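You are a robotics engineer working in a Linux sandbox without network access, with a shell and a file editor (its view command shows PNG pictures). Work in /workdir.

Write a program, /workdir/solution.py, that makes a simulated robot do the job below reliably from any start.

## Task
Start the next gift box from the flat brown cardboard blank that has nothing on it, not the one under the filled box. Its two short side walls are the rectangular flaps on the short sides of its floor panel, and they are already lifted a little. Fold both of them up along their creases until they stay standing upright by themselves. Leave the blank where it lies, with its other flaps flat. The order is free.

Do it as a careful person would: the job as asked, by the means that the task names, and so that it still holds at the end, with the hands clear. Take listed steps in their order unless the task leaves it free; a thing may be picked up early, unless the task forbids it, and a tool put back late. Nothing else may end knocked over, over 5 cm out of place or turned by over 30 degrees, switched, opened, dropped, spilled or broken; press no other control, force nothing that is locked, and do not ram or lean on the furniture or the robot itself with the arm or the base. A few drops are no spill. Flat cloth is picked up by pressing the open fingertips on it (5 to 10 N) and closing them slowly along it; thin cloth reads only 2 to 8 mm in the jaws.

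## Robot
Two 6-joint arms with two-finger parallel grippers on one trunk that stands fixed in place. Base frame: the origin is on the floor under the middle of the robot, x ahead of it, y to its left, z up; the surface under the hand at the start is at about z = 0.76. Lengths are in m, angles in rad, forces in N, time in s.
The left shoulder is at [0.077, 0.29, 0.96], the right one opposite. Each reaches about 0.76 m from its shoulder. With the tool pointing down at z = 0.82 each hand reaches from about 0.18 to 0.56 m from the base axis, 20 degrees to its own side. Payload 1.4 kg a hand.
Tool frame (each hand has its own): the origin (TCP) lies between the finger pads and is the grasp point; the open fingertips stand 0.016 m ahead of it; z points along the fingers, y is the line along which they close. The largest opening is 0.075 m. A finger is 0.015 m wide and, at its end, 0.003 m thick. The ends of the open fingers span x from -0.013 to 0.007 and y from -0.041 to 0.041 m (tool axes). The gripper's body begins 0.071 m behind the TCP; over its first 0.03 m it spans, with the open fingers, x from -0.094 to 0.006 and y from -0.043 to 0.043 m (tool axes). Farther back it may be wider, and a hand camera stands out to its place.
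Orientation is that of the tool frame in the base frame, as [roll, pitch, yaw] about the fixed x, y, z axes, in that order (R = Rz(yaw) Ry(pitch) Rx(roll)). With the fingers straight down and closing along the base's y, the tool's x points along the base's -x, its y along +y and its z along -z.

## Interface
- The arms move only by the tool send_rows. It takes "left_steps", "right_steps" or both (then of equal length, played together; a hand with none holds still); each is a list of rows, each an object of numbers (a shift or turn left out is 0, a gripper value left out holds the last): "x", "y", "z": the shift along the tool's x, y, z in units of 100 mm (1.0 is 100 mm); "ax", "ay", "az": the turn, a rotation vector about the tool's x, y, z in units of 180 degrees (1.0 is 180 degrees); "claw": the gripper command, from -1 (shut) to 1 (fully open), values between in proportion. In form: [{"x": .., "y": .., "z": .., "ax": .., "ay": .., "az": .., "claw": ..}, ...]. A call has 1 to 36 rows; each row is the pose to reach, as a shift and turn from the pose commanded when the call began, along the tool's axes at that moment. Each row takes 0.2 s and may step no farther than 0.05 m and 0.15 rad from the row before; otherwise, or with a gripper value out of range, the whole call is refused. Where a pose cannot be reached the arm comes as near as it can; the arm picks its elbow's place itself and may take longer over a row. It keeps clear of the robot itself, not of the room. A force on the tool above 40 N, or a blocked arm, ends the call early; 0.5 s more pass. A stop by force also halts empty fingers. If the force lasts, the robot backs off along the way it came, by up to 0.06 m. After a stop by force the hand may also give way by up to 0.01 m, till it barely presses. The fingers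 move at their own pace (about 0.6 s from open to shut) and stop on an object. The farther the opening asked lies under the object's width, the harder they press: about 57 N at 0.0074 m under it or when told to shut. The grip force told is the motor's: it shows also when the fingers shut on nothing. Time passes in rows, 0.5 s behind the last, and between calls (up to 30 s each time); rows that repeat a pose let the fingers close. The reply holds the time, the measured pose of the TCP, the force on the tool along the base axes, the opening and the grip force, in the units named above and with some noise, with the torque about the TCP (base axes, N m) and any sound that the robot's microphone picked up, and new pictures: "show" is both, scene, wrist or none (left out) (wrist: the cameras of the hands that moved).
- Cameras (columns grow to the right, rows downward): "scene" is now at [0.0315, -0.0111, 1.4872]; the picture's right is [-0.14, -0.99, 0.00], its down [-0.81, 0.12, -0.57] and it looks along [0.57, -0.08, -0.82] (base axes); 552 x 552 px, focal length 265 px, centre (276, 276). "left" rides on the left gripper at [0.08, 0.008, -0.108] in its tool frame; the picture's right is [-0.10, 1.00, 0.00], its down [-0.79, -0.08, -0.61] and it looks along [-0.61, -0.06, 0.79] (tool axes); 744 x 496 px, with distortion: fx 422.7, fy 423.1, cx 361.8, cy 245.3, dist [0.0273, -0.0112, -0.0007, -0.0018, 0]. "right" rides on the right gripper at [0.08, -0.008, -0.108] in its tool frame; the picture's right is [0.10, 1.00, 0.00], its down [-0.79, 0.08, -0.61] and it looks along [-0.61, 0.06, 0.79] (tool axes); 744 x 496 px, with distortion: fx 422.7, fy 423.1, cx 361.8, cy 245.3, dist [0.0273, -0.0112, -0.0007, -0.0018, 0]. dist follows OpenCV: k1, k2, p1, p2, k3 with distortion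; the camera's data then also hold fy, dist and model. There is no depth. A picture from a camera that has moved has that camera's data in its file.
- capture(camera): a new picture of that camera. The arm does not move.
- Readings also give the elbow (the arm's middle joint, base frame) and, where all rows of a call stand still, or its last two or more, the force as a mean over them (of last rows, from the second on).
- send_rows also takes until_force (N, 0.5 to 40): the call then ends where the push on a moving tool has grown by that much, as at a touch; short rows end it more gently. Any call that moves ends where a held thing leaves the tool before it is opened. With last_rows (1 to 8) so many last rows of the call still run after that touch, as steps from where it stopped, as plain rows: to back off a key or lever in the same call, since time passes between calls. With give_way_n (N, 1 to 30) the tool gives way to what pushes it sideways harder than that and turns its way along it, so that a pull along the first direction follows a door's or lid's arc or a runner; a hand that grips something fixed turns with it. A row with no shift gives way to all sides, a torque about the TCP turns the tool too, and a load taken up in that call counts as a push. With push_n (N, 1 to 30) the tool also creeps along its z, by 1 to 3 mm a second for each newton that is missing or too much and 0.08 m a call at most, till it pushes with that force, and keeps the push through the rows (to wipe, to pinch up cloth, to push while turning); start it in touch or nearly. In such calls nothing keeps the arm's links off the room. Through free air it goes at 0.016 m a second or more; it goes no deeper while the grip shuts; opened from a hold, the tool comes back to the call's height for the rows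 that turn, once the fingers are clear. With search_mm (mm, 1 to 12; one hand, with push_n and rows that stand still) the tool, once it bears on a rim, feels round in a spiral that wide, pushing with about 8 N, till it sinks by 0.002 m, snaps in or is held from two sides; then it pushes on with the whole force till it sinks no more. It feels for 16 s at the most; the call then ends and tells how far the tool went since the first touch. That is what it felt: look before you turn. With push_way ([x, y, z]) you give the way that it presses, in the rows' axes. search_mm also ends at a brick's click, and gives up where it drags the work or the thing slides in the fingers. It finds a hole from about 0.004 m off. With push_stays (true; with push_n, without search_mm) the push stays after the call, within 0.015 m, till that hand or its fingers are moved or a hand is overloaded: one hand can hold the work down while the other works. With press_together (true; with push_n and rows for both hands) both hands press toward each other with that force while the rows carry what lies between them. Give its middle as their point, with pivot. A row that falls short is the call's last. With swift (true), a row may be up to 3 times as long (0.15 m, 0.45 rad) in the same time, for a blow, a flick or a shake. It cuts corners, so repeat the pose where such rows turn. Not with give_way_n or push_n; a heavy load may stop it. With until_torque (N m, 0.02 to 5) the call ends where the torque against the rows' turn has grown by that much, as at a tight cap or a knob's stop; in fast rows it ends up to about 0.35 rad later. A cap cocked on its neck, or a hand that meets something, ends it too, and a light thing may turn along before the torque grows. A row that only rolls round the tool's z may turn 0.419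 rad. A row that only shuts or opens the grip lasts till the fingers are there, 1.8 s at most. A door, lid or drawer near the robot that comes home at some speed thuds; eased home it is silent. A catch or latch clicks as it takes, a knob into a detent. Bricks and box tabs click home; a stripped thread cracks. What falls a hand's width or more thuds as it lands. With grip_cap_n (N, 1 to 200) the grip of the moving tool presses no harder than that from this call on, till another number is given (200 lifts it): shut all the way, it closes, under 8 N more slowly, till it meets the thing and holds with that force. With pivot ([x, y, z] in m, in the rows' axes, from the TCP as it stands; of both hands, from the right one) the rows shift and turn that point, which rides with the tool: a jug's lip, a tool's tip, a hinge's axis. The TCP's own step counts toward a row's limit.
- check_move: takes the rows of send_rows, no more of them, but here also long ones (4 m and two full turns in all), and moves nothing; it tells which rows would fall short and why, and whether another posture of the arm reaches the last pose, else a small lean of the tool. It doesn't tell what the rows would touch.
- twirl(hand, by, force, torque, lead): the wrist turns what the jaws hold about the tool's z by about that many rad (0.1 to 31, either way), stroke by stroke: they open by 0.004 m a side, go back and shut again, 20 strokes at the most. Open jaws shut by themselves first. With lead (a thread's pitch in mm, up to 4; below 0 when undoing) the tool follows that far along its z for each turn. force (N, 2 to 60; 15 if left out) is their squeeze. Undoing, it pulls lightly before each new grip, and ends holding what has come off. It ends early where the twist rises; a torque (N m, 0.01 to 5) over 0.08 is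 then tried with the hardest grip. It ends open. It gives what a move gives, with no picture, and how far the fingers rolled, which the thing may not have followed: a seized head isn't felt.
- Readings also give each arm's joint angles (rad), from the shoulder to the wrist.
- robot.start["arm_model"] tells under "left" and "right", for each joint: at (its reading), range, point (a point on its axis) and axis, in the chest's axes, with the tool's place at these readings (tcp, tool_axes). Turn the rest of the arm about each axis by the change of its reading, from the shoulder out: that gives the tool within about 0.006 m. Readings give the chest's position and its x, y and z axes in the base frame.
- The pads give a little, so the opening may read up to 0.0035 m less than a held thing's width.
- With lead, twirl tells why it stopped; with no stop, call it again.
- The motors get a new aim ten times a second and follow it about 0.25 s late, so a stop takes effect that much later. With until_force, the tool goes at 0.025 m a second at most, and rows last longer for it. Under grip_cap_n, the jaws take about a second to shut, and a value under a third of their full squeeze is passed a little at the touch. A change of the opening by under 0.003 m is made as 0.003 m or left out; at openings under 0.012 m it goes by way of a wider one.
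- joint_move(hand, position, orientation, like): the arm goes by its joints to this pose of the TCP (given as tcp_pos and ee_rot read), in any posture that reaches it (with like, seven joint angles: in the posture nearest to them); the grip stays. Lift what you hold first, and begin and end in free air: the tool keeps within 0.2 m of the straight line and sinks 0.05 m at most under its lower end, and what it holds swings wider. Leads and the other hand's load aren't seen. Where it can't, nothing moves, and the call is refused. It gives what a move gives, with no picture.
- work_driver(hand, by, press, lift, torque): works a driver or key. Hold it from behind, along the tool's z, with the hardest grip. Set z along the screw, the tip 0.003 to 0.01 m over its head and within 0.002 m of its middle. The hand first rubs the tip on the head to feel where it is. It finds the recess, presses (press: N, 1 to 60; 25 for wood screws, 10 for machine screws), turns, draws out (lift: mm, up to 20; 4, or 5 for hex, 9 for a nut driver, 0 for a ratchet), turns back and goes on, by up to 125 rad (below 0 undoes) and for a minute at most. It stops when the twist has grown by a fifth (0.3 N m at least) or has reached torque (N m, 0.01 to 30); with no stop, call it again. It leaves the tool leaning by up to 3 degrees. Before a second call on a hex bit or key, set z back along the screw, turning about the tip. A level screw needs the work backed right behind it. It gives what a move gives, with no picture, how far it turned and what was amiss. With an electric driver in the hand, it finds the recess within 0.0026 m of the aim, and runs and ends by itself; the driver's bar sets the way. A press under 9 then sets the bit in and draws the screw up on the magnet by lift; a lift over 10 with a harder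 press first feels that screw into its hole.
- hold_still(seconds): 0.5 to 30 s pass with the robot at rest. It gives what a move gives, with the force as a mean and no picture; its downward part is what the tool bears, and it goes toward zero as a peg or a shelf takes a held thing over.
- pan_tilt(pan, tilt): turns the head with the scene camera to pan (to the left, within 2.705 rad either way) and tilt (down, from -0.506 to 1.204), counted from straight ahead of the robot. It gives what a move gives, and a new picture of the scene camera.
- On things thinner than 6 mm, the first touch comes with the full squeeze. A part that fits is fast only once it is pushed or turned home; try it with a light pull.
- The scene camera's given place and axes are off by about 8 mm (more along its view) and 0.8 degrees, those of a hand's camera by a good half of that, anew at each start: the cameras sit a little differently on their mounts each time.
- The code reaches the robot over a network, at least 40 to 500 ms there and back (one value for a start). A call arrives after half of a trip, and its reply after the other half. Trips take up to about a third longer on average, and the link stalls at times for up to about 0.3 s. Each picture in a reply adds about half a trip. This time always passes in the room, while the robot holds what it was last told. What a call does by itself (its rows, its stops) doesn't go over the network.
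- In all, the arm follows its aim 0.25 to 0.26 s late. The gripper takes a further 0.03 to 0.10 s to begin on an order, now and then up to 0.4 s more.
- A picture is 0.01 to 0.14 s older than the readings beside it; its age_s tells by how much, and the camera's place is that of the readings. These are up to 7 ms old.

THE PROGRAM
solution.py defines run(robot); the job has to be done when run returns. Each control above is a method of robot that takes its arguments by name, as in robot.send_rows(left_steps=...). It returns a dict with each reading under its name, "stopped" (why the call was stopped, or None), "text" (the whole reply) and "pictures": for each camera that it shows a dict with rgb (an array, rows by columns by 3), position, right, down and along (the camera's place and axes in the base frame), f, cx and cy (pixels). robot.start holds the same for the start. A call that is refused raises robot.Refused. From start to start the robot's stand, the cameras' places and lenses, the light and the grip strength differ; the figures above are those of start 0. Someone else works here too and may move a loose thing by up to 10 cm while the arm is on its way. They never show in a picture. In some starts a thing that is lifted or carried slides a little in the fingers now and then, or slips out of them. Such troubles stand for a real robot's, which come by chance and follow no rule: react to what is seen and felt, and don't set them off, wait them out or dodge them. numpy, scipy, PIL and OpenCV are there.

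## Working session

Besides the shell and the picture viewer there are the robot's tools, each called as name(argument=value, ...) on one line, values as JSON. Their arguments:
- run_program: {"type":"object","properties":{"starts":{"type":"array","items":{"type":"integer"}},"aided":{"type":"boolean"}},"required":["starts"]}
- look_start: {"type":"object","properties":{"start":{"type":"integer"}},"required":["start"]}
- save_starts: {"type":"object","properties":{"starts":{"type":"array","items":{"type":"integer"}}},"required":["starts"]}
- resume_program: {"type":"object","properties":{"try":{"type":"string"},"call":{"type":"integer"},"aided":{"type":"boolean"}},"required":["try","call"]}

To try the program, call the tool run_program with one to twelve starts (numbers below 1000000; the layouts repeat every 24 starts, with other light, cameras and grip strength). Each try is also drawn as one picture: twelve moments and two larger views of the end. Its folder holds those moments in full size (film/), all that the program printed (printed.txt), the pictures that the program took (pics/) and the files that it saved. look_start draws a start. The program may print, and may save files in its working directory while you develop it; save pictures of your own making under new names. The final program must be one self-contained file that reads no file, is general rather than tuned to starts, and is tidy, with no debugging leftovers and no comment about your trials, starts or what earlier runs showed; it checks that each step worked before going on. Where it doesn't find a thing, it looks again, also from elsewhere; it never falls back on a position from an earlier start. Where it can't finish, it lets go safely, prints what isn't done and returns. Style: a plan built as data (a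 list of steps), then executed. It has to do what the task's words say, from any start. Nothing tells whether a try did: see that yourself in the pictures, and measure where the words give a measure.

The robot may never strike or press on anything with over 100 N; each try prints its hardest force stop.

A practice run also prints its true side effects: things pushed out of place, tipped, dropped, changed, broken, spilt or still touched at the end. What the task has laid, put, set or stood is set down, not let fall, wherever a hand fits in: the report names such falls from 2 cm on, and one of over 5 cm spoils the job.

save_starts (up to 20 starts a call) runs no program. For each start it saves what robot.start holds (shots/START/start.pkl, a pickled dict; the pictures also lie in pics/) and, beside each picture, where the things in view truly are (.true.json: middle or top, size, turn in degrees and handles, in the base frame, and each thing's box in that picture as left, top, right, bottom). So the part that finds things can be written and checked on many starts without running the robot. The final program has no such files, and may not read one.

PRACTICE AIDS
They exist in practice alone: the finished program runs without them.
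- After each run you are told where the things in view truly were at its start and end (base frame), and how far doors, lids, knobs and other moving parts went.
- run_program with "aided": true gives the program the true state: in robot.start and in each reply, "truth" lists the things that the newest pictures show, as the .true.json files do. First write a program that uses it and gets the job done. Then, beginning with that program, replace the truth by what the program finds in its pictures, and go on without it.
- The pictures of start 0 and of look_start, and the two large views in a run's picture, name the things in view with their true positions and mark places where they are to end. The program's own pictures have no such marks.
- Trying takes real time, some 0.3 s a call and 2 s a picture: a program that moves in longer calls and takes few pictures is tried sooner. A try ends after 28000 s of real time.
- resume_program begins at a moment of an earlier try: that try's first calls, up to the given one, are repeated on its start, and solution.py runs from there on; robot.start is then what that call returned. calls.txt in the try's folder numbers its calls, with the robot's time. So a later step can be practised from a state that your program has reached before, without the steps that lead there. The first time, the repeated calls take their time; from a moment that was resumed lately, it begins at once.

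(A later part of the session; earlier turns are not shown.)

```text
truly, at the start (base frame, m): lower blank left wall middle [0.385, 0.096, 0.776], turned to 30.0 degrees (shut 90.0, open 0.0); lower blank right wall middle [0.548, -0.067, 0.776], turned to 30.0 degrees (shut 90.0, open 0.0); lower blank front wall middle [0.396, -0.056, 0.761], turned to 0.0 degrees (shut 90.0, open 0.0); lower blank left front tab middle [0.311, 0.025, 0.761], turned to 0.0 degrees (shut 90.0, open 0.0); lower blank right front tab middle [0.477, -0.141, 0.761], turned to -0.0 degrees (shut 90.0, open 0.0); lower blank left back tab middle [0.452, 0.17, 0.761], turned to 0.0 degrees (shut 90.0, open 0.0); flat box blank middle [0.467, 0.014, 0.761], turned -45.0 degrees; gift with a red bow middle [0.356, 0.436, 0.859], turned -44.0 degrees; lower blank left lid wing middle [0.524, 0.226, 0.761], turned to 0.0 degrees (shut 90.0, open 0.0); lower blank back wall middle [0.537, 0.085, 0.761], turned to 0.0 degrees (shut 90.0, open 0.0); maroon gift middle [0.355, 0.438, 0.792], turned -45.0 degrees; lower blank lid middle [0.607, 0.154, 0.761], turned to -0.0 degrees (shut 90.0, open 0.0); lower blank right back tab middle [0.623, -0.001, 0.761], turned to 0.0 degrees (shut 90.0, open 0.0); lower blank tuck flap middle [0.663, 0.211, 0.761], turned to -0.0 degrees (shut 90.0, open 0.0)
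truly, at the end (base frame, m): lower blank left wall middle [0.406, 0.073, 0.791], turned to 89.8 degrees (shut 90.0, open 0.0); lower blank right wall middle [0.535, -0.052, 0.791], turned to 89.7 degrees (shut 90.0, open 0.0); gift with a red bow middle [0.356, 0.436, 0.859], turned -44.0 degrees; maroon gift middle [0.355, 0.438, 0.792], turned -45.0 degrees; lower blank left back tab middle [0.453, 0.167, 0.761], turned to 0.0 degrees (shut 90.0, open 0.0); lower blank left lid wing middle [0.524, 0.224, 0.761], turned to 0.0 degrees (shut 90.0, open 0.0); lower blank right front tab middle [0.483, -0.144, 0.761], turned to 0.0 degrees (shut 90.0, open 0.0); gift with a pink bow middle [0.494, 0.571, 0.859], turned -46.0 degrees; lower blank front wall middle [0.401, -0.061, 0.761], turned to 0.0 degrees (shut 90.0, open 0.0); lower blank left front tab middle [0.315, 0.019, 0.761], turned to 0.0 degrees (shut 90.0, open 0.0); lower blank back wall middle [0.539, 0.082, 0.761], turned to 0.0 degrees (shut 90.0, open 0.0); flat box blank middle [0.47, 0.011, 0.761], turned -44.0 degrees; lower blank lid middle [0.608, 0.153, 0.761], turned to -0.0 degrees (shut 90.0, open 0.0)
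truly, parts that move: lower blank left wall turns from 90 (shut) to 0 (open) degrees: 30 at the start, 29.9 to 89.8 on the way, 89.8 at the end; lower blank right wall turns from 90 (shut) to 0 (open) degrees: 30 at the start, 30 to 89.7 on the way, 89.7 at the end; lower blank front wall turns from 90 (shut) to 0 (open) degrees: 0 at the start, 0 to 0 on the way, 0 at the end; lower blank left front tab turns from 90 (shut) to 0 (open) degrees: 0 at the start, 0 to 0 on the way, 0 at the end; lower blank right front tab turns from 90 (shut) to 0 (open) degrees: -0 at the start, -0 to -0 on the way, 0 at the end; lower blank left back tab turns from 90 (shut) to 0 (open) degrees: 0 at the start, 0 to 0 on the way, 0 at the end; lower blank left lid wing turns from 90 (shut) to 0 (open) degrees: 0 at the start, 0 to 0 on the way, 0 at the end; lower blank back wall turns from 90 (shut) to 0 (open) degrees: 0 at the start, 0 to 0 on the way, 0 at the end
Both side walls stand upright.

start 214: the program ran to its end; ended at 120 s after 72 calls; force stops 0; side effects: none; picture: runs/026_start214/film.png
truly, at the start (base frame, m): lower blank left wall middle [0.385, 0.096, 0.776], turned to 30.0 degrees (shut 90.0, open 0.0); lower blank right wall middle [0.548, -0.067, 0.776], turned to 30.0 degrees (shut 90.0, open 0.0); lower blank front wall middle [0.396, -0.056, 0.761], turned to 0.0 degrees (shut 90.0, open 0.0); lower blank left front tab middle [0.311, 0.025, 0.761], turned to 0.0 degrees (shut 90.0, open 0.0); lower blank left back tab middle [0.452, 0.171, 0.761], turned to 0.0 degrees (shut 90.0, open 0.0); lower blank right front tab middle [0.477, -0.141, 0.761], turned to -0.0 degrees (shut 90.0, open 0.0); flat box blank middle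 [0.467, 0.014, 0.761], turned -45.0 degrees; lower blank left lid wing middle [0.524, 0.226, 0.761], turned to 0.0 degrees (shut 90.0, open 0.0); lower blank back wall middle [0.537, 0.085, 0.761], turned to 0.0 degrees (shut 90.0, open 0.0); gift with a red bow middle [0.355, 0.436, 0.859], turned -44.0 degrees; maroon gift middle [0.355, 0.439, 0.792], turned -45.0 degrees; lower blank lid middle [0.607, 0.154, 0.761], turned to -0.0 degrees (shut 90.0, open 0.0); lower blank right back tab middle [0.623, 0.0, 0.761], turned to 0.0 degrees (shut 90.0, open 0.0); lower blank tuck flap middle [0.663, 0.211, 0.761], turned to -0.0 degrees (shut 90.0, open 0.0); lower blank right lid wing middle [0.679, 0.072, 0.761], turned to 0.0 degrees (shut 90.0, open 0.0)
truly, at the end (base frame, m): lower blank left wall middle [0.405, 0.073, 0.791], turned to 89.9 degrees (shut 90.0, open 0.0); lower blank right wall middle [0.534, -0.053, 0.791], turned to 88.9 degrees (shut 90.0, open 0.0); gift with a red bow middle [0.355, 0.436, 0.859], turned -44.0 degrees; maroon gift middle [0.355, 0.439, 0.792], turned -45.0 degrees; lower blank left back tab middle [0.452, 0.166, 0.761], turned to 0.0 degrees (shut 90.0, open 0.0); lower blank right front tab middle [0.482, -0.145, 0.761], turned to 0.0 degrees (shut 90.0, open 0.0); lower blank left lid wing middle [0.523, 0.223, 0.761], turned to 0.0 degrees (shut 90.0, open 0.0); lower blank front wall middle [0.4, -0.061, 0.761], turned to 0.0 degrees (shut 90.0, open 0.0); gift with a pink bow middle [0.493, 0.572, 0.859], turned -46.0 degrees; lower blank left front tab middle [0.314, 0.018, 0.761], turned to 0.0 degrees (shut 90.0, open 0.0); lower blank back wall middle [0.539, 0.082, 0.761], turned to 0.0 degrees (shut 90.0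, open 0.0); flat box blank middle [0.469, 0.01, 0.761], turned -44.0 degrees; lower blank lid middle [0.607, 0.152, 0.761], turned to -0.0 degrees (shut 90.0, open 0.0)
truly, parts that move: lower blank left wall turns from 90 (shut) to 0 (open) degrees: 30 at the start, 29.8 to 89.9 on the way, 89.9 at the end; lower blank right wall turns from 90 (shut) to 0 (open) degrees: 30 at the start, 30 to 88.9 on the way, 88.9 at the end; lower blank front wall turns from 90 (shut) to 0 (open) degrees: 0 at the start, 0 to 0.1 on the way, 0 at the end; lower blank left front tab turns from 90 (shut) to 0 (open) degrees: 0 at the start, 0 to 0 on the way, 0 at the end; lower blank left back tab turns from 90 (shut) to 0 (open) degrees: 0 at the start, 0 to 0 on the way, 0 at the end; lower blank right front tab turns from 90 (shut) to 0 (open) degrees: -0 at the start, -0 to -0 on the way, 0 at the end; lower blank left lid wing turns from 90 (shut) to 0 (open) degrees: 0 at the start, 0 to 0 on the way, 0 at the end; lower blank back wall turns from 90 (shut) to 0 (open) degrees: 0 at the start, 0 to 0 on the way, 0 at the end
Both side walls stand upright.

start 216: the program ran to its end; ended at 113 s after 74 calls; force stops 0; side effects: none; picture: runs/026_start216/film.png
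truly, at the start (base frame, m): lower blank left wall middle [0.42, 0.06, 0.776], turned to 30.0 degrees (shut 90.0, open 0.0); lower blank right wall middle [0.584, -0.103, 0.776], turned to 30.0 degrees (shut 90.0, open 0.0); lower blank front wall middle [0.432, -0.092, 0.761], turned to 0.0 degrees (shut 90.0, open 0.0); lower blank left front tab middle [0.347, -0.011, 0.761], turned to 0.0 degrees (shut 90.0, open 0.0); lower blank right front tab middle [0.512, -0.176, 0.761], turned to -0.0 degrees (shut 90.0, open 0.0); lower blank left back tab middle [0.487, 0.135, 0.761], turned to 0.0 degrees (shut 90.0, open 0.0); gift with a red bow middle [0.391, 0.401, 0.859], turned -44.0 degrees; flat box blank middle [0.502, -0.021, 0.761], turned -45.0 degrees; maroon gift middle [0.39, 0.403, 0.792], turned -45.0 degrees; lower blank left lid wing middle [0.559, 0.191, 0.761], turned to 0.0 degrees (shut 90.0, open 0.0); lower blank back wall middle [0.572, 0.049, 0.761], turned to 0.0 degrees (shut 90.0, open 0.0); lower blank lid middle [0.642, 0.119, 0.761], turned to -0.0 degrees (shut 90.0, open 0.0); lower blank right back tab middle [0.658, -0.036, 0.761], turned to 0.0 degrees (shut 90.0, open 0.0); lower blank tuck flap middle [0.699, 0.175, 0.761], turned to -0.0 degrees (shut 90.0, open 0.0)
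truly, at the end (base frame, m): lower blank left wall middle [0.439, 0.042, 0.791], turned to 90.9 degrees (shut 90.0, open 0.0); lower blank right wall middle [0.565, -0.085, 0.791], turned to 88.9 degrees (shut 90.0, open 0.0); gift with a red bow middle [0.391, 0.401, 0.859], turned -44.0 degrees; maroon gift middle [0.39, 0.403, 0.792], turned -45.0 degrees; lower blank right front tab middle [0.512, -0.176, 0.761], turned to 0.0 degrees (shut 90.0, open 0.0); lower blank front wall middle [0.431, -0.091, 0.761], turned to 0.0 degrees (shut 90.0, open 0.0); lower blank left back tab middle [0.487, 0.135, 0.761], turned to 0.0 degrees (shut 90.0, open 0.0); gift with a pink bow middle [0.529, 0.536, 0.859], turned -46.0 degrees; lower blank left lid wing middle [0.559, 0.191, 0.761], turned to 0.0 degrees (shut 90.0, open 0.0); lower blank left front tab middle [0.346, -0.01, 0.761], turned to 0.0 degrees (shut 90.0, open 0.0); flat box blank middle [0.501, -0.021, 0.761], turned -45.0 degrees; tape dispenser middle [0.424, 0.657, 0.805], turned -53.0 degrees
truly, parts that move: lower blank left wall turns from 90 (shut) to 0 (open) degrees: 30 at the start, 29.8 to 90.9 on the way, 90.9 at the end; lower blank right wall turns from 90 (shut) to 0 (open) degrees: 30 at the start, 30 to 88.9 on the way, 88.9 at the end; lower blank front wall turns from 90 (shut) to 0 (open) degrees: 0 at the start, 0 to 0.1 on the way, 0 at the end; lower blank left front tab turns from 90 (shut) to 0 (open) degrees: 0 at the start, 0 to 0 on the way, 0 at the end; lower blank right front tab turns from 90 (shut) to 0 (open) degrees: -0 at the start, -0 to -0 on the way, 0 at the end; lower blank left back tab turns from 90 (shut) to 0 (open) degrees: 0 at the start, 0 to 0.1 on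 the way, 0 at the end; lower blank left lid wing turns from 90 (shut) to 0 (open) degrees: 0 at the start, 0 to 0 on the way, 0 at the end; lower blank back wall turns from 90 (shut) to 0 (open) degrees: 0 at the start, 0 to 0 on the way, 0 at the end
Both side walls stand upright.
```

run_program(starts=[222,240,246,264], aided=false)

```text
start 222: the program ran to its end; ended at 146 s after 74 calls; force stops 0; side effects: none; picture: runs/027_start222/film.png
truly, at the start (base frame, m): lower blank left wall middle [0.42, 0.06, 0.776], turned to 30.0 degrees (shut 90.0, open 0.0); lower blank right wall middle [0.584, -0.103, 0.776], turned to 30.0 degrees (shut 90.0, open 0.0); lower blank front wall middle [0.432, -0.092, 0.761], turned to 0.0 degrees (shut 90.0, open 0.0); lower blank right front tab middle [0.512, -0.176, 0.761], turned to -0.0 degrees (shut 90.0, open 0.0); lower blank left front tab middle [0.347, -0.011, 0.761], turned to 0.0 degrees (shut 90.0, open 0.0); flat box blank middle [0.502, -0.021, 0.761], turned -45.0 degrees; lower blank left back tab middle [0.487, 0.135, 0.761], turned to 0.0 degrees (shut 90.0, open 0.0); gift with a red bow middle [0.391, 0.401, 0.859], turned -44.0 degrees; lower blank left lid wing middle [0.559, 0.191, 0.761], turned to 0.0 degrees (shut 90.0, open 0.0); lower blank back wall middle [0.572, 0.049, 0.761], turned to 0.0 degrees (shut 90.0, open 0.0); maroon gift middle [0.39, 0.403, 0.792], turned -45.0 degrees; lower blank right back tab middle [0.658, -0.036, 0.761], turned to 0.0 degrees (shut 90.0, open 0.0); lower blank lid middle [0.642, 0.119, 0.761], turned to -0.0 degrees (shut 90.0, open 0.0); lower blank right lid wing middle [0.714, 0.036, 0.761], turned to 0.0 degrees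 (shut 90.0, open 0.0); lower blank tuck flap middle [0.699, 0.175, 0.761], turned to -0.0 degrees (shut 90.0, open 0.0)
truly, at the end (base frame, m): lower blank left wall middle [0.439, 0.041, 0.791], turned to 90.0 degrees (shut 90.0, open 0.0); lower blank right wall middle [0.565, -0.085, 0.791], turned to 91.0 degrees (shut 90.0, open 0.0); gift with a red bow middle [0.391, 0.401, 0.859], turned -44.0 degrees; maroon gift middle [0.39, 0.403, 0.792], turned -45.0 degrees; lower blank right front tab middle [0.512, -0.178, 0.761], turned to 0.0 degrees (shut 90.0, open 0.0); lower blank front wall middle [0.432, -0.092, 0.761], turned to 0.0 degrees (shut 90.0, open 0.0); lower blank left back tab middle [0.488, 0.134, 0.761], turned to 0.0 degrees (shut 90.0, open 0.0); gift with a pink bow middle [0.529, 0.536, 0.859], turned -46.0 degrees; lower blank left lid wing middle [0.56, 0.19, 0.761], turned to 0.0 degrees (shut 90.0, open 0.0); lower blank left front tab middle [0.347, -0.011, 0.761], turned to 0.0 degrees (shut 90.0, open 0.0); flat box blank middle [0.502, -0.022, 0.761], turned -45.0 degrees; tape dispenser middle [0.424, 0.657, 0.805], turned -53.0 degrees
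truly, parts that move: lower blank left wall turns from 90 (shut) to 0 (open) degrees: 30 at the start, 29.8 to 90 on the way, 90 at the end; lower blank right wall turns from 90 (shut) to 0 (open) degrees: 30 at the start, 30 to 91 on the way, 91 at the end; lower blank front wall turns from 90 (shut) to 0 (open) degrees: 0 at the start, 0 to 0 on the way, 0 at the end; lower blank right front tab turns from 90 (shut) to 0 (open) degrees: -0 at the start, -0 to -0 on the way, 0 at the end; lower blank left front tab turns from 90 (shut) to 0 (open) degrees: 0 at the start, 0 to 0 on the way, 0 at the end; lower blank left back tab turns from 90 (shut) to 0 (open) degrees: 0 at the start, 0 to 0 on the way, 0 at the end; lower blank left lid wing turns from 90 (shut) to 0 (open) degrees: 0 at the start, 0 to 0 on the way, 0 at the end; lower blank back wall turns from 90 (shut) to 0 (open) degrees: 0 at the start, 0 to 0 on the way, 0 at the end
Both side walls stand upright.

start 240: the program ran to its end; ended at 131 s after 71 calls; force stops 0; side effects: none; picture: runs/027_start240/film.png
truly, at the start (base frame, m): lower blank left wall middle [0.42, 0.06, 0.776], turned to 30.0 degrees (shut 90.0, open 0.0); lower blank right wall middle [0.584, -0.103, 0.776], turned to 30.0 degrees (shut 90.0, open 0.0); lower blank front wall middle [0.432, -0.092, 0.761], turned to 0.0 degrees (shut 90.0, open 0.0); lower blank right front tab middle [0.512, -0.176, 0.761], turned to -0.0 degrees (shut 90.0, open 0.0); lower blank left front tab middle [0.347, -0.011, 0.761], turned to 0.0 degrees (shut 90.0, open 0.0); lower blank left back tab middle [0.487, 0.135, 0.761], turned to 0.0 degrees (shut 90.0, open 0.0); flat box blank middle [0.502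, -0.021, 0.761], turned -45.0 degrees; gift with a red bow middle [0.391, 0.401, 0.859], turned -44.0 degrees; maroon gift middle [0.39, 0.403, 0.792], turned -45.0 degrees; lower blank left lid wing middle [0.559, 0.191, 0.761], turned to 0.0 degrees (shut 90.0, open 0.0); lower blank back wall middle [0.572, 0.049, 0.761], turned to 0.0 degrees (shut 90.0, open 0.0); lower blank right back tab middle [0.658, -0.036, 0.761], turned to 0.0 degrees (shut 90.0, open 0.0); lower blank lid middle [0.642, 0.119, 0.761], turned to -0.0 degrees (shut 90.0, open 0.0)
truly, at the end (base frame, m): lower blank left wall middle [0.438, 0.044, 0.791], turned to 89.0 degrees (shut 90.0, open 0.0); lower blank right wall middle [0.565, -0.084, 0.791], turned to 88.7 degrees (shut 90.0, open 0.0); gift with a red bow middle [0.391, 0.401, 0.859], turned -44.0 degrees; maroon gift middle [0.39, 0.403, 0.792], turned -45.0 degrees; lower blank right front tab middle [0.511, -0.175, 0.761], turned to 0.0 degrees (shut 90.0, open 0.0); lower blank left back tab middle [0.488, 0.136, 0.761], turned to 0.0 degrees (shut 90.0, open 0.0); lower blank front wall middle [0.431, -0.09, 0.761], turned to 0.0 degrees (shut 90.0, open 0.0); gift with a pink bow middle [0.529, 0.536, 0.859], turned -46.0 degrees; lower blank left lid wing middle [0.56, 0.192, 0.761], turned to 0.0 degrees (shut 90.0, open 0.0); lower blank left front tab middle [0.347, -0.009, 0.761], turned to 0.0 degrees (shut 90.0, open 0.0); flat box blank middle [0.502, -0.02, 0.761], turned -45.0 degrees; tape dispenser middle [0.424, 0.657, 0.805], turned -53.0 degrees
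truly, parts that move: lower blank left wall turns from 90 (shut) to 0 (open) degrees: 30 at the start, 29.8 to 89 on the way, 89 at the end; lower blank right wall turns from 90 (shut) to 0 (open) degrees: 30 at the start, 30 to 88.7 on the way, 88.7 at the end; lower blank front wall turns from 90 (shut) to 0 (open) degrees: 0 at the start, 0 to 0 on the way, 0 at the end; lower blank right front tab turns from 90 (shut) to 0 (open) degrees: -0 at the start, -0 to -0 on the way, 0 at the end; lower blank left front tab turns from 90 (shut) to 0 (open) degrees: 0 at the start, 0 to 0 on the way, 0 at the end; lower blank left back tab turns from 90 (shut) to 0 (open) degrees: 0 at the start, 0 to 0 on the way, 0 at the end; lower blank left lid wing turns from 90 (shut) to 0 (open) degrees: 0 at the start, 0 to 0 on the way, 0 at the end; lower blank back wall turns from 90 (shut) to 0 (open) degrees: 0 at the start, 0 to 0 on the way, 0 at the end
Both side walls stand upright.

start 246: the program ran to its end; ended at 118 s after 73 calls; force stops 0; side effects: none; picture: runs/027_start246/film.png
truly, at the start (base frame, m): lower blank left wall middle [0.42, 0.06, 0.776], turned to 30.0 degrees (shut 90.0, open 0.0); lower blank right wall middle [0.584, -0.103, 0.776], turned to 30.0 degrees (shut 90.0, open 0.0); gift with a red bow middle [0.391, 0.401, 0.859], turned -44.0 degrees; lower blank front wall middle [0.432, -0.092, 0.761], turned to 0.0 degrees (shut 90.0, open 0.0); maroon gift middle [0.39, 0.403, 0.792], turned -45.0 degrees; lower blank right front tab middle [0.512, -0.176, 0.761], turned to -0.0 degrees (shut 90.0, open 0.0); lower blank left front tab middle [0.347, -0.011, 0.761], turned to 0.0 degrees (shut 90.0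, open 0.0); piece of tape middle [0.38, 0.623, 0.836], turned -53.0 degrees; flat box blank middle [0.502, -0.021, 0.761], turned -45.0 degrees; gift with a pink bow middle [0.529, 0.536, 0.859], turned -46.0 degrees; tape dispenser middle [0.424, 0.657, 0.805], turned -53.0 degrees; tape roll middle [0.454, 0.68, 0.838], turned to -0.0 degrees (shut 0.0, open 360.0); gift with a pink knot middle [0.527, 0.537, 0.792], turned -45.0 degrees; upper blank right wall middle [0.275, 0.715, 0.761], turned to 0.0 degrees (shut 90.0, open 0.0); lower blank back wall middle [0.572, 0.049, 0.761], turned to 0.0 degrees (shut 90.0, open 0.0); lower blank right back tab middle [0.658, -0.036, 0.761], turned to 0.0 degrees (shut 90.0, open 0.0)
truly, at the end (base frame, m): lower blank left wall middle [0.438, 0.041, 0.791], turned to 90.4 degrees (shut 90.0, open 0.0); lower blank right wall middle [0.564, -0.087, 0.791], turned to 89.5 degrees (shut 90.0, open 0.0); gift with a red bow middle [0.391, 0.401, 0.859], turned -44.0 degrees; maroon gift middle [0.39, 0.403, 0.792], turned -45.0 degrees; lower blank right front tab middle [0.511, -0.178, 0.761], turned to 0.0 degrees (shut 90.0, open 0.0); lower blank front wall middle [0.43, -0.093, 0.761], turned to 0.0 degrees (shut 90.0, open 0.0); lower blank left back tab middle [0.487, 0.133, 0.761], turned to 0.0 degrees (shut 90.0, open 0.0); gift with a pink bow middle [0.529, 0.536, 0.859], turned -46.0 degrees; lower blank left lid wing middle [0.559, 0.189, 0.761], turned to 0.0 degrees (shut 90.0, open 0.0); lower blank left front tab middle [0.346, -0.012, 0.761], turned to 0.0 degrees (shut 90.0, open 0.0); flat box blank middle [0.501, -0.023, 0.761], turned -45.0 degrees; tape dispenser middle [0.424, 0.657, 0.805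], turned -53.0 degrees
truly, parts that move: lower blank left wall turns from 90 (shut) to 0 (open) degrees: 30 at the start, 29.8 to 90.4 on the way, 90.4 at the end; lower blank right wall turns from 90 (shut) to 0 (open) degrees: 30 at the start, 30 to 89.5 on the way, 89.5 at the end; lower blank front wall turns from 90 (shut) to 0 (open) degrees: 0 at the start, 0 to 0.1 on the way, 0 at the end; lower blank right front tab turns from 90 (shut) to 0 (open) degrees: -0 at the start, -0 to -0 on the way, 0 at the end; lower blank left front tab turns from 90 (shut) to 0 (open) degrees: 0 at the start, 0 to 0 on the way, 0 at the end; tape roll turns from 0 (shut) to 360 (open) degrees: -0 at the start, -0 to -0 on the way, -0 at the end; upper blank right wall turns from 90 (shut) to 0 (open) degrees: 0 at the start, 0 to 0 on the way, 0 at the end; lower blank back wall turns from 90 (shut) to 0 (open) degrees: 0 at the start, 0 to 0 on the way, 0 at the end
Both side walls stand upright.

start 264: the program ran to its end; ended at 115 s after 72 calls; force stops 0; side effects: none; picture: runs/027_start264/film.png
truly, at the start (base frame, m): lower blank left wall middle [0.42, 0.06, 0.776], turned to 30.0 degrees (shut 90.0, open 0.0); lower blank right wall middle [0.584, -0.103, 0.776], turned to 30.0 degrees (shut 90.0, open 0.0); lower blank front wall middle [0.432, -0.092, 0.761], turned to 0.0 degrees (shut 90.0, open 0.0); lower blank left front tab middle [0.347, -0.011, 0.761], turned to 0.0 degrees (shut 90.0, open 0.0); lower blank right front tab middle [0.512, -0.176, 0.761], turned to -0.0 degrees (shut 90.0, open 0.0); flat box blank middle [0.502, -0.021, 0.761], turned -45.0 degrees; lower blank left back tab middle [0.487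, 0.135, 0.761], turned to 0.0 degrees (shut 90.0, open 0.0); gift with a red bow middle [0.391, 0.401, 0.859], turned -44.0 degrees; lower blank back wall middle [0.572, 0.049, 0.761], turned to 0.0 degrees (shut 90.0, open 0.0); lower blank left lid wing middle [0.559, 0.191, 0.761], turned to 0.0 degrees (shut 90.0, open 0.0); maroon gift middle [0.39, 0.403, 0.792], turned -45.0 degrees; lower blank right back tab middle [0.658, -0.036, 0.761], turned to 0.0 degrees (shut 90.0, open 0.0); lower blank lid middle [0.642, 0.119, 0.761], turned to -0.0 degrees (shut 90.0, open 0.0); lower blank right lid wing middle [0.714, 0.036, 0.761], turned to 0.0 degrees (shut 90.0, open 0.0); lower blank tuck flap middle [0.699, 0.175, 0.761], turned to -0.0 degrees (shut 90.0, open 0.0)
truly, at the end (base frame, m): lower blank left wall middle [0.439, 0.042, 0.791], turned to 89.2 degrees (shut 90.0, open 0.0); lower blank right wall middle [0.566, -0.085, 0.791], turned to 89.3 degrees (shut 90.0, open 0.0); gift with a red bow middle [0.391, 0.401, 0.859], turned -44.0 degrees; maroon gift middle [0.39, 0.403, 0.792], turned -45.0 degrees; lower blank right front tab middle [0.512, -0.177, 0.761], turned to 0.0 degrees (shut 90.0, open 0.0); lower blank front wall middle [0.432, -0.092, 0.761], turned to 0.0 degrees (shut 90.0, open 0.0); lower blank left back tab middle [0.488, 0.135, 0.761], turned to 0.0 degrees (shut 90.0, open 0.0); gift with a pink bow middle [0.529, 0.536, 0.859], turned -46.0 degrees; lower blank left lid wing middle [0.56, 0.191, 0.761], turned to 0.0 degrees (shut 90.0, open 0.0); lower blank left front tab middle [0.347, -0.011, 0.761], turned to 0.0 degrees (shut 90.0, open 0.0); flat box blank middle [0.502, -0.021, 0.761], turned -45.0 degrees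; tape dispenser middle [0.424, 0.657, 0.805], turned -53.0 degrees
truly, parts that move: lower blank left wall turns from 90 (shut) to 0 (open) degrees: 30 at the start, 29.9 to 89.2 on the way, 89.2 at the end; lower blank right wall turns from 90 (shut) to 0 (open) degrees: 30 at the start, 30 to 89.3 on the way, 89.3 at the end; lower blank front wall turns from 90 (shut) to 0 (open) degrees: 0 at the start, 0 to 0 on the way, 0 at the end; lower blank left front tab turns from 90 (shut) to 0 (open) degrees: 0 at the start, 0 to 0 on the way, 0 at the end; lower blank right front tab turns from 90 (shut) to 0 (open) degrees: -0 at the start, -0 to -0 on the way, 0 at the end; lower blank left back tab turns from 90 (shut) to 0 (open) degrees: 0 at the start, 0 to 0 on the way, 0 at the end; lower blank back wall turns from 90 (shut) to 0 (open) degrees: 0 at the start, 0 to 0 on the way, 0 at the end; lower blank left lid wing turns from 90 (shut) to 0 (open) degrees: 0 at the start, 0 to 0 on the way, 0 at the end
Both side walls stand upright.
```

View /workdir/runs/026_start214/film.png

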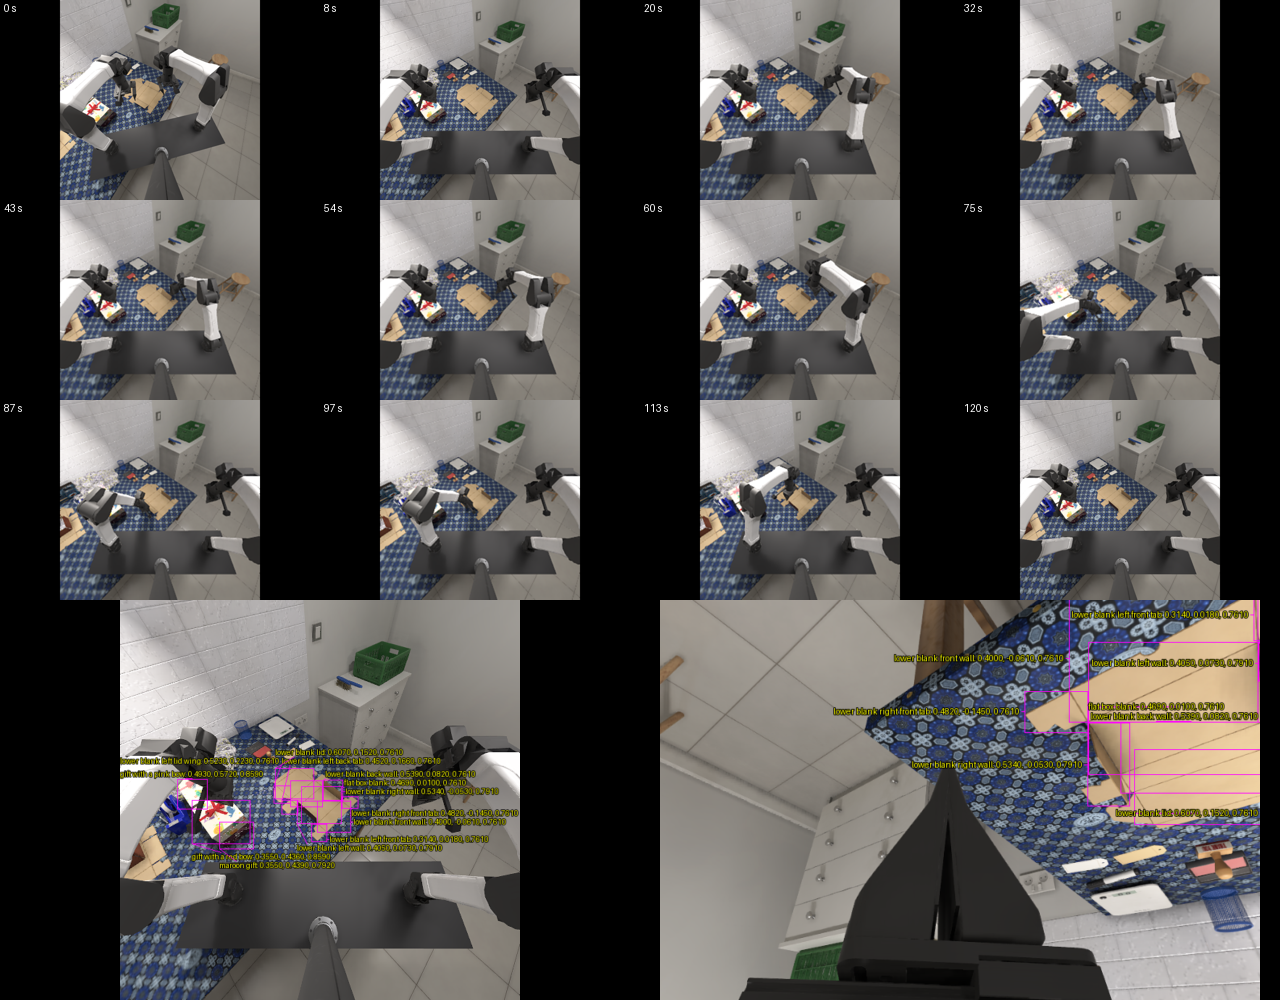

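```bash
cd /workdir; cmp solution.py runs/027_start264/solution.py && cmp solution.py runs/026_start200/solution.py && echo same; grep -n "open(\|pickle\|truth\|print(" solution.py; cat runs/026_*/printed.txt runs/027_*/printed.txt | sort | uniq -c
```

```text
same
815:            print("Setback:", setback)
825:            print("Not done:", ", ".join(" ".join(step) for step in PLAN[number:]))
827:    print("Both side walls stand upright.")
     16 Both side walls stand upright.
```

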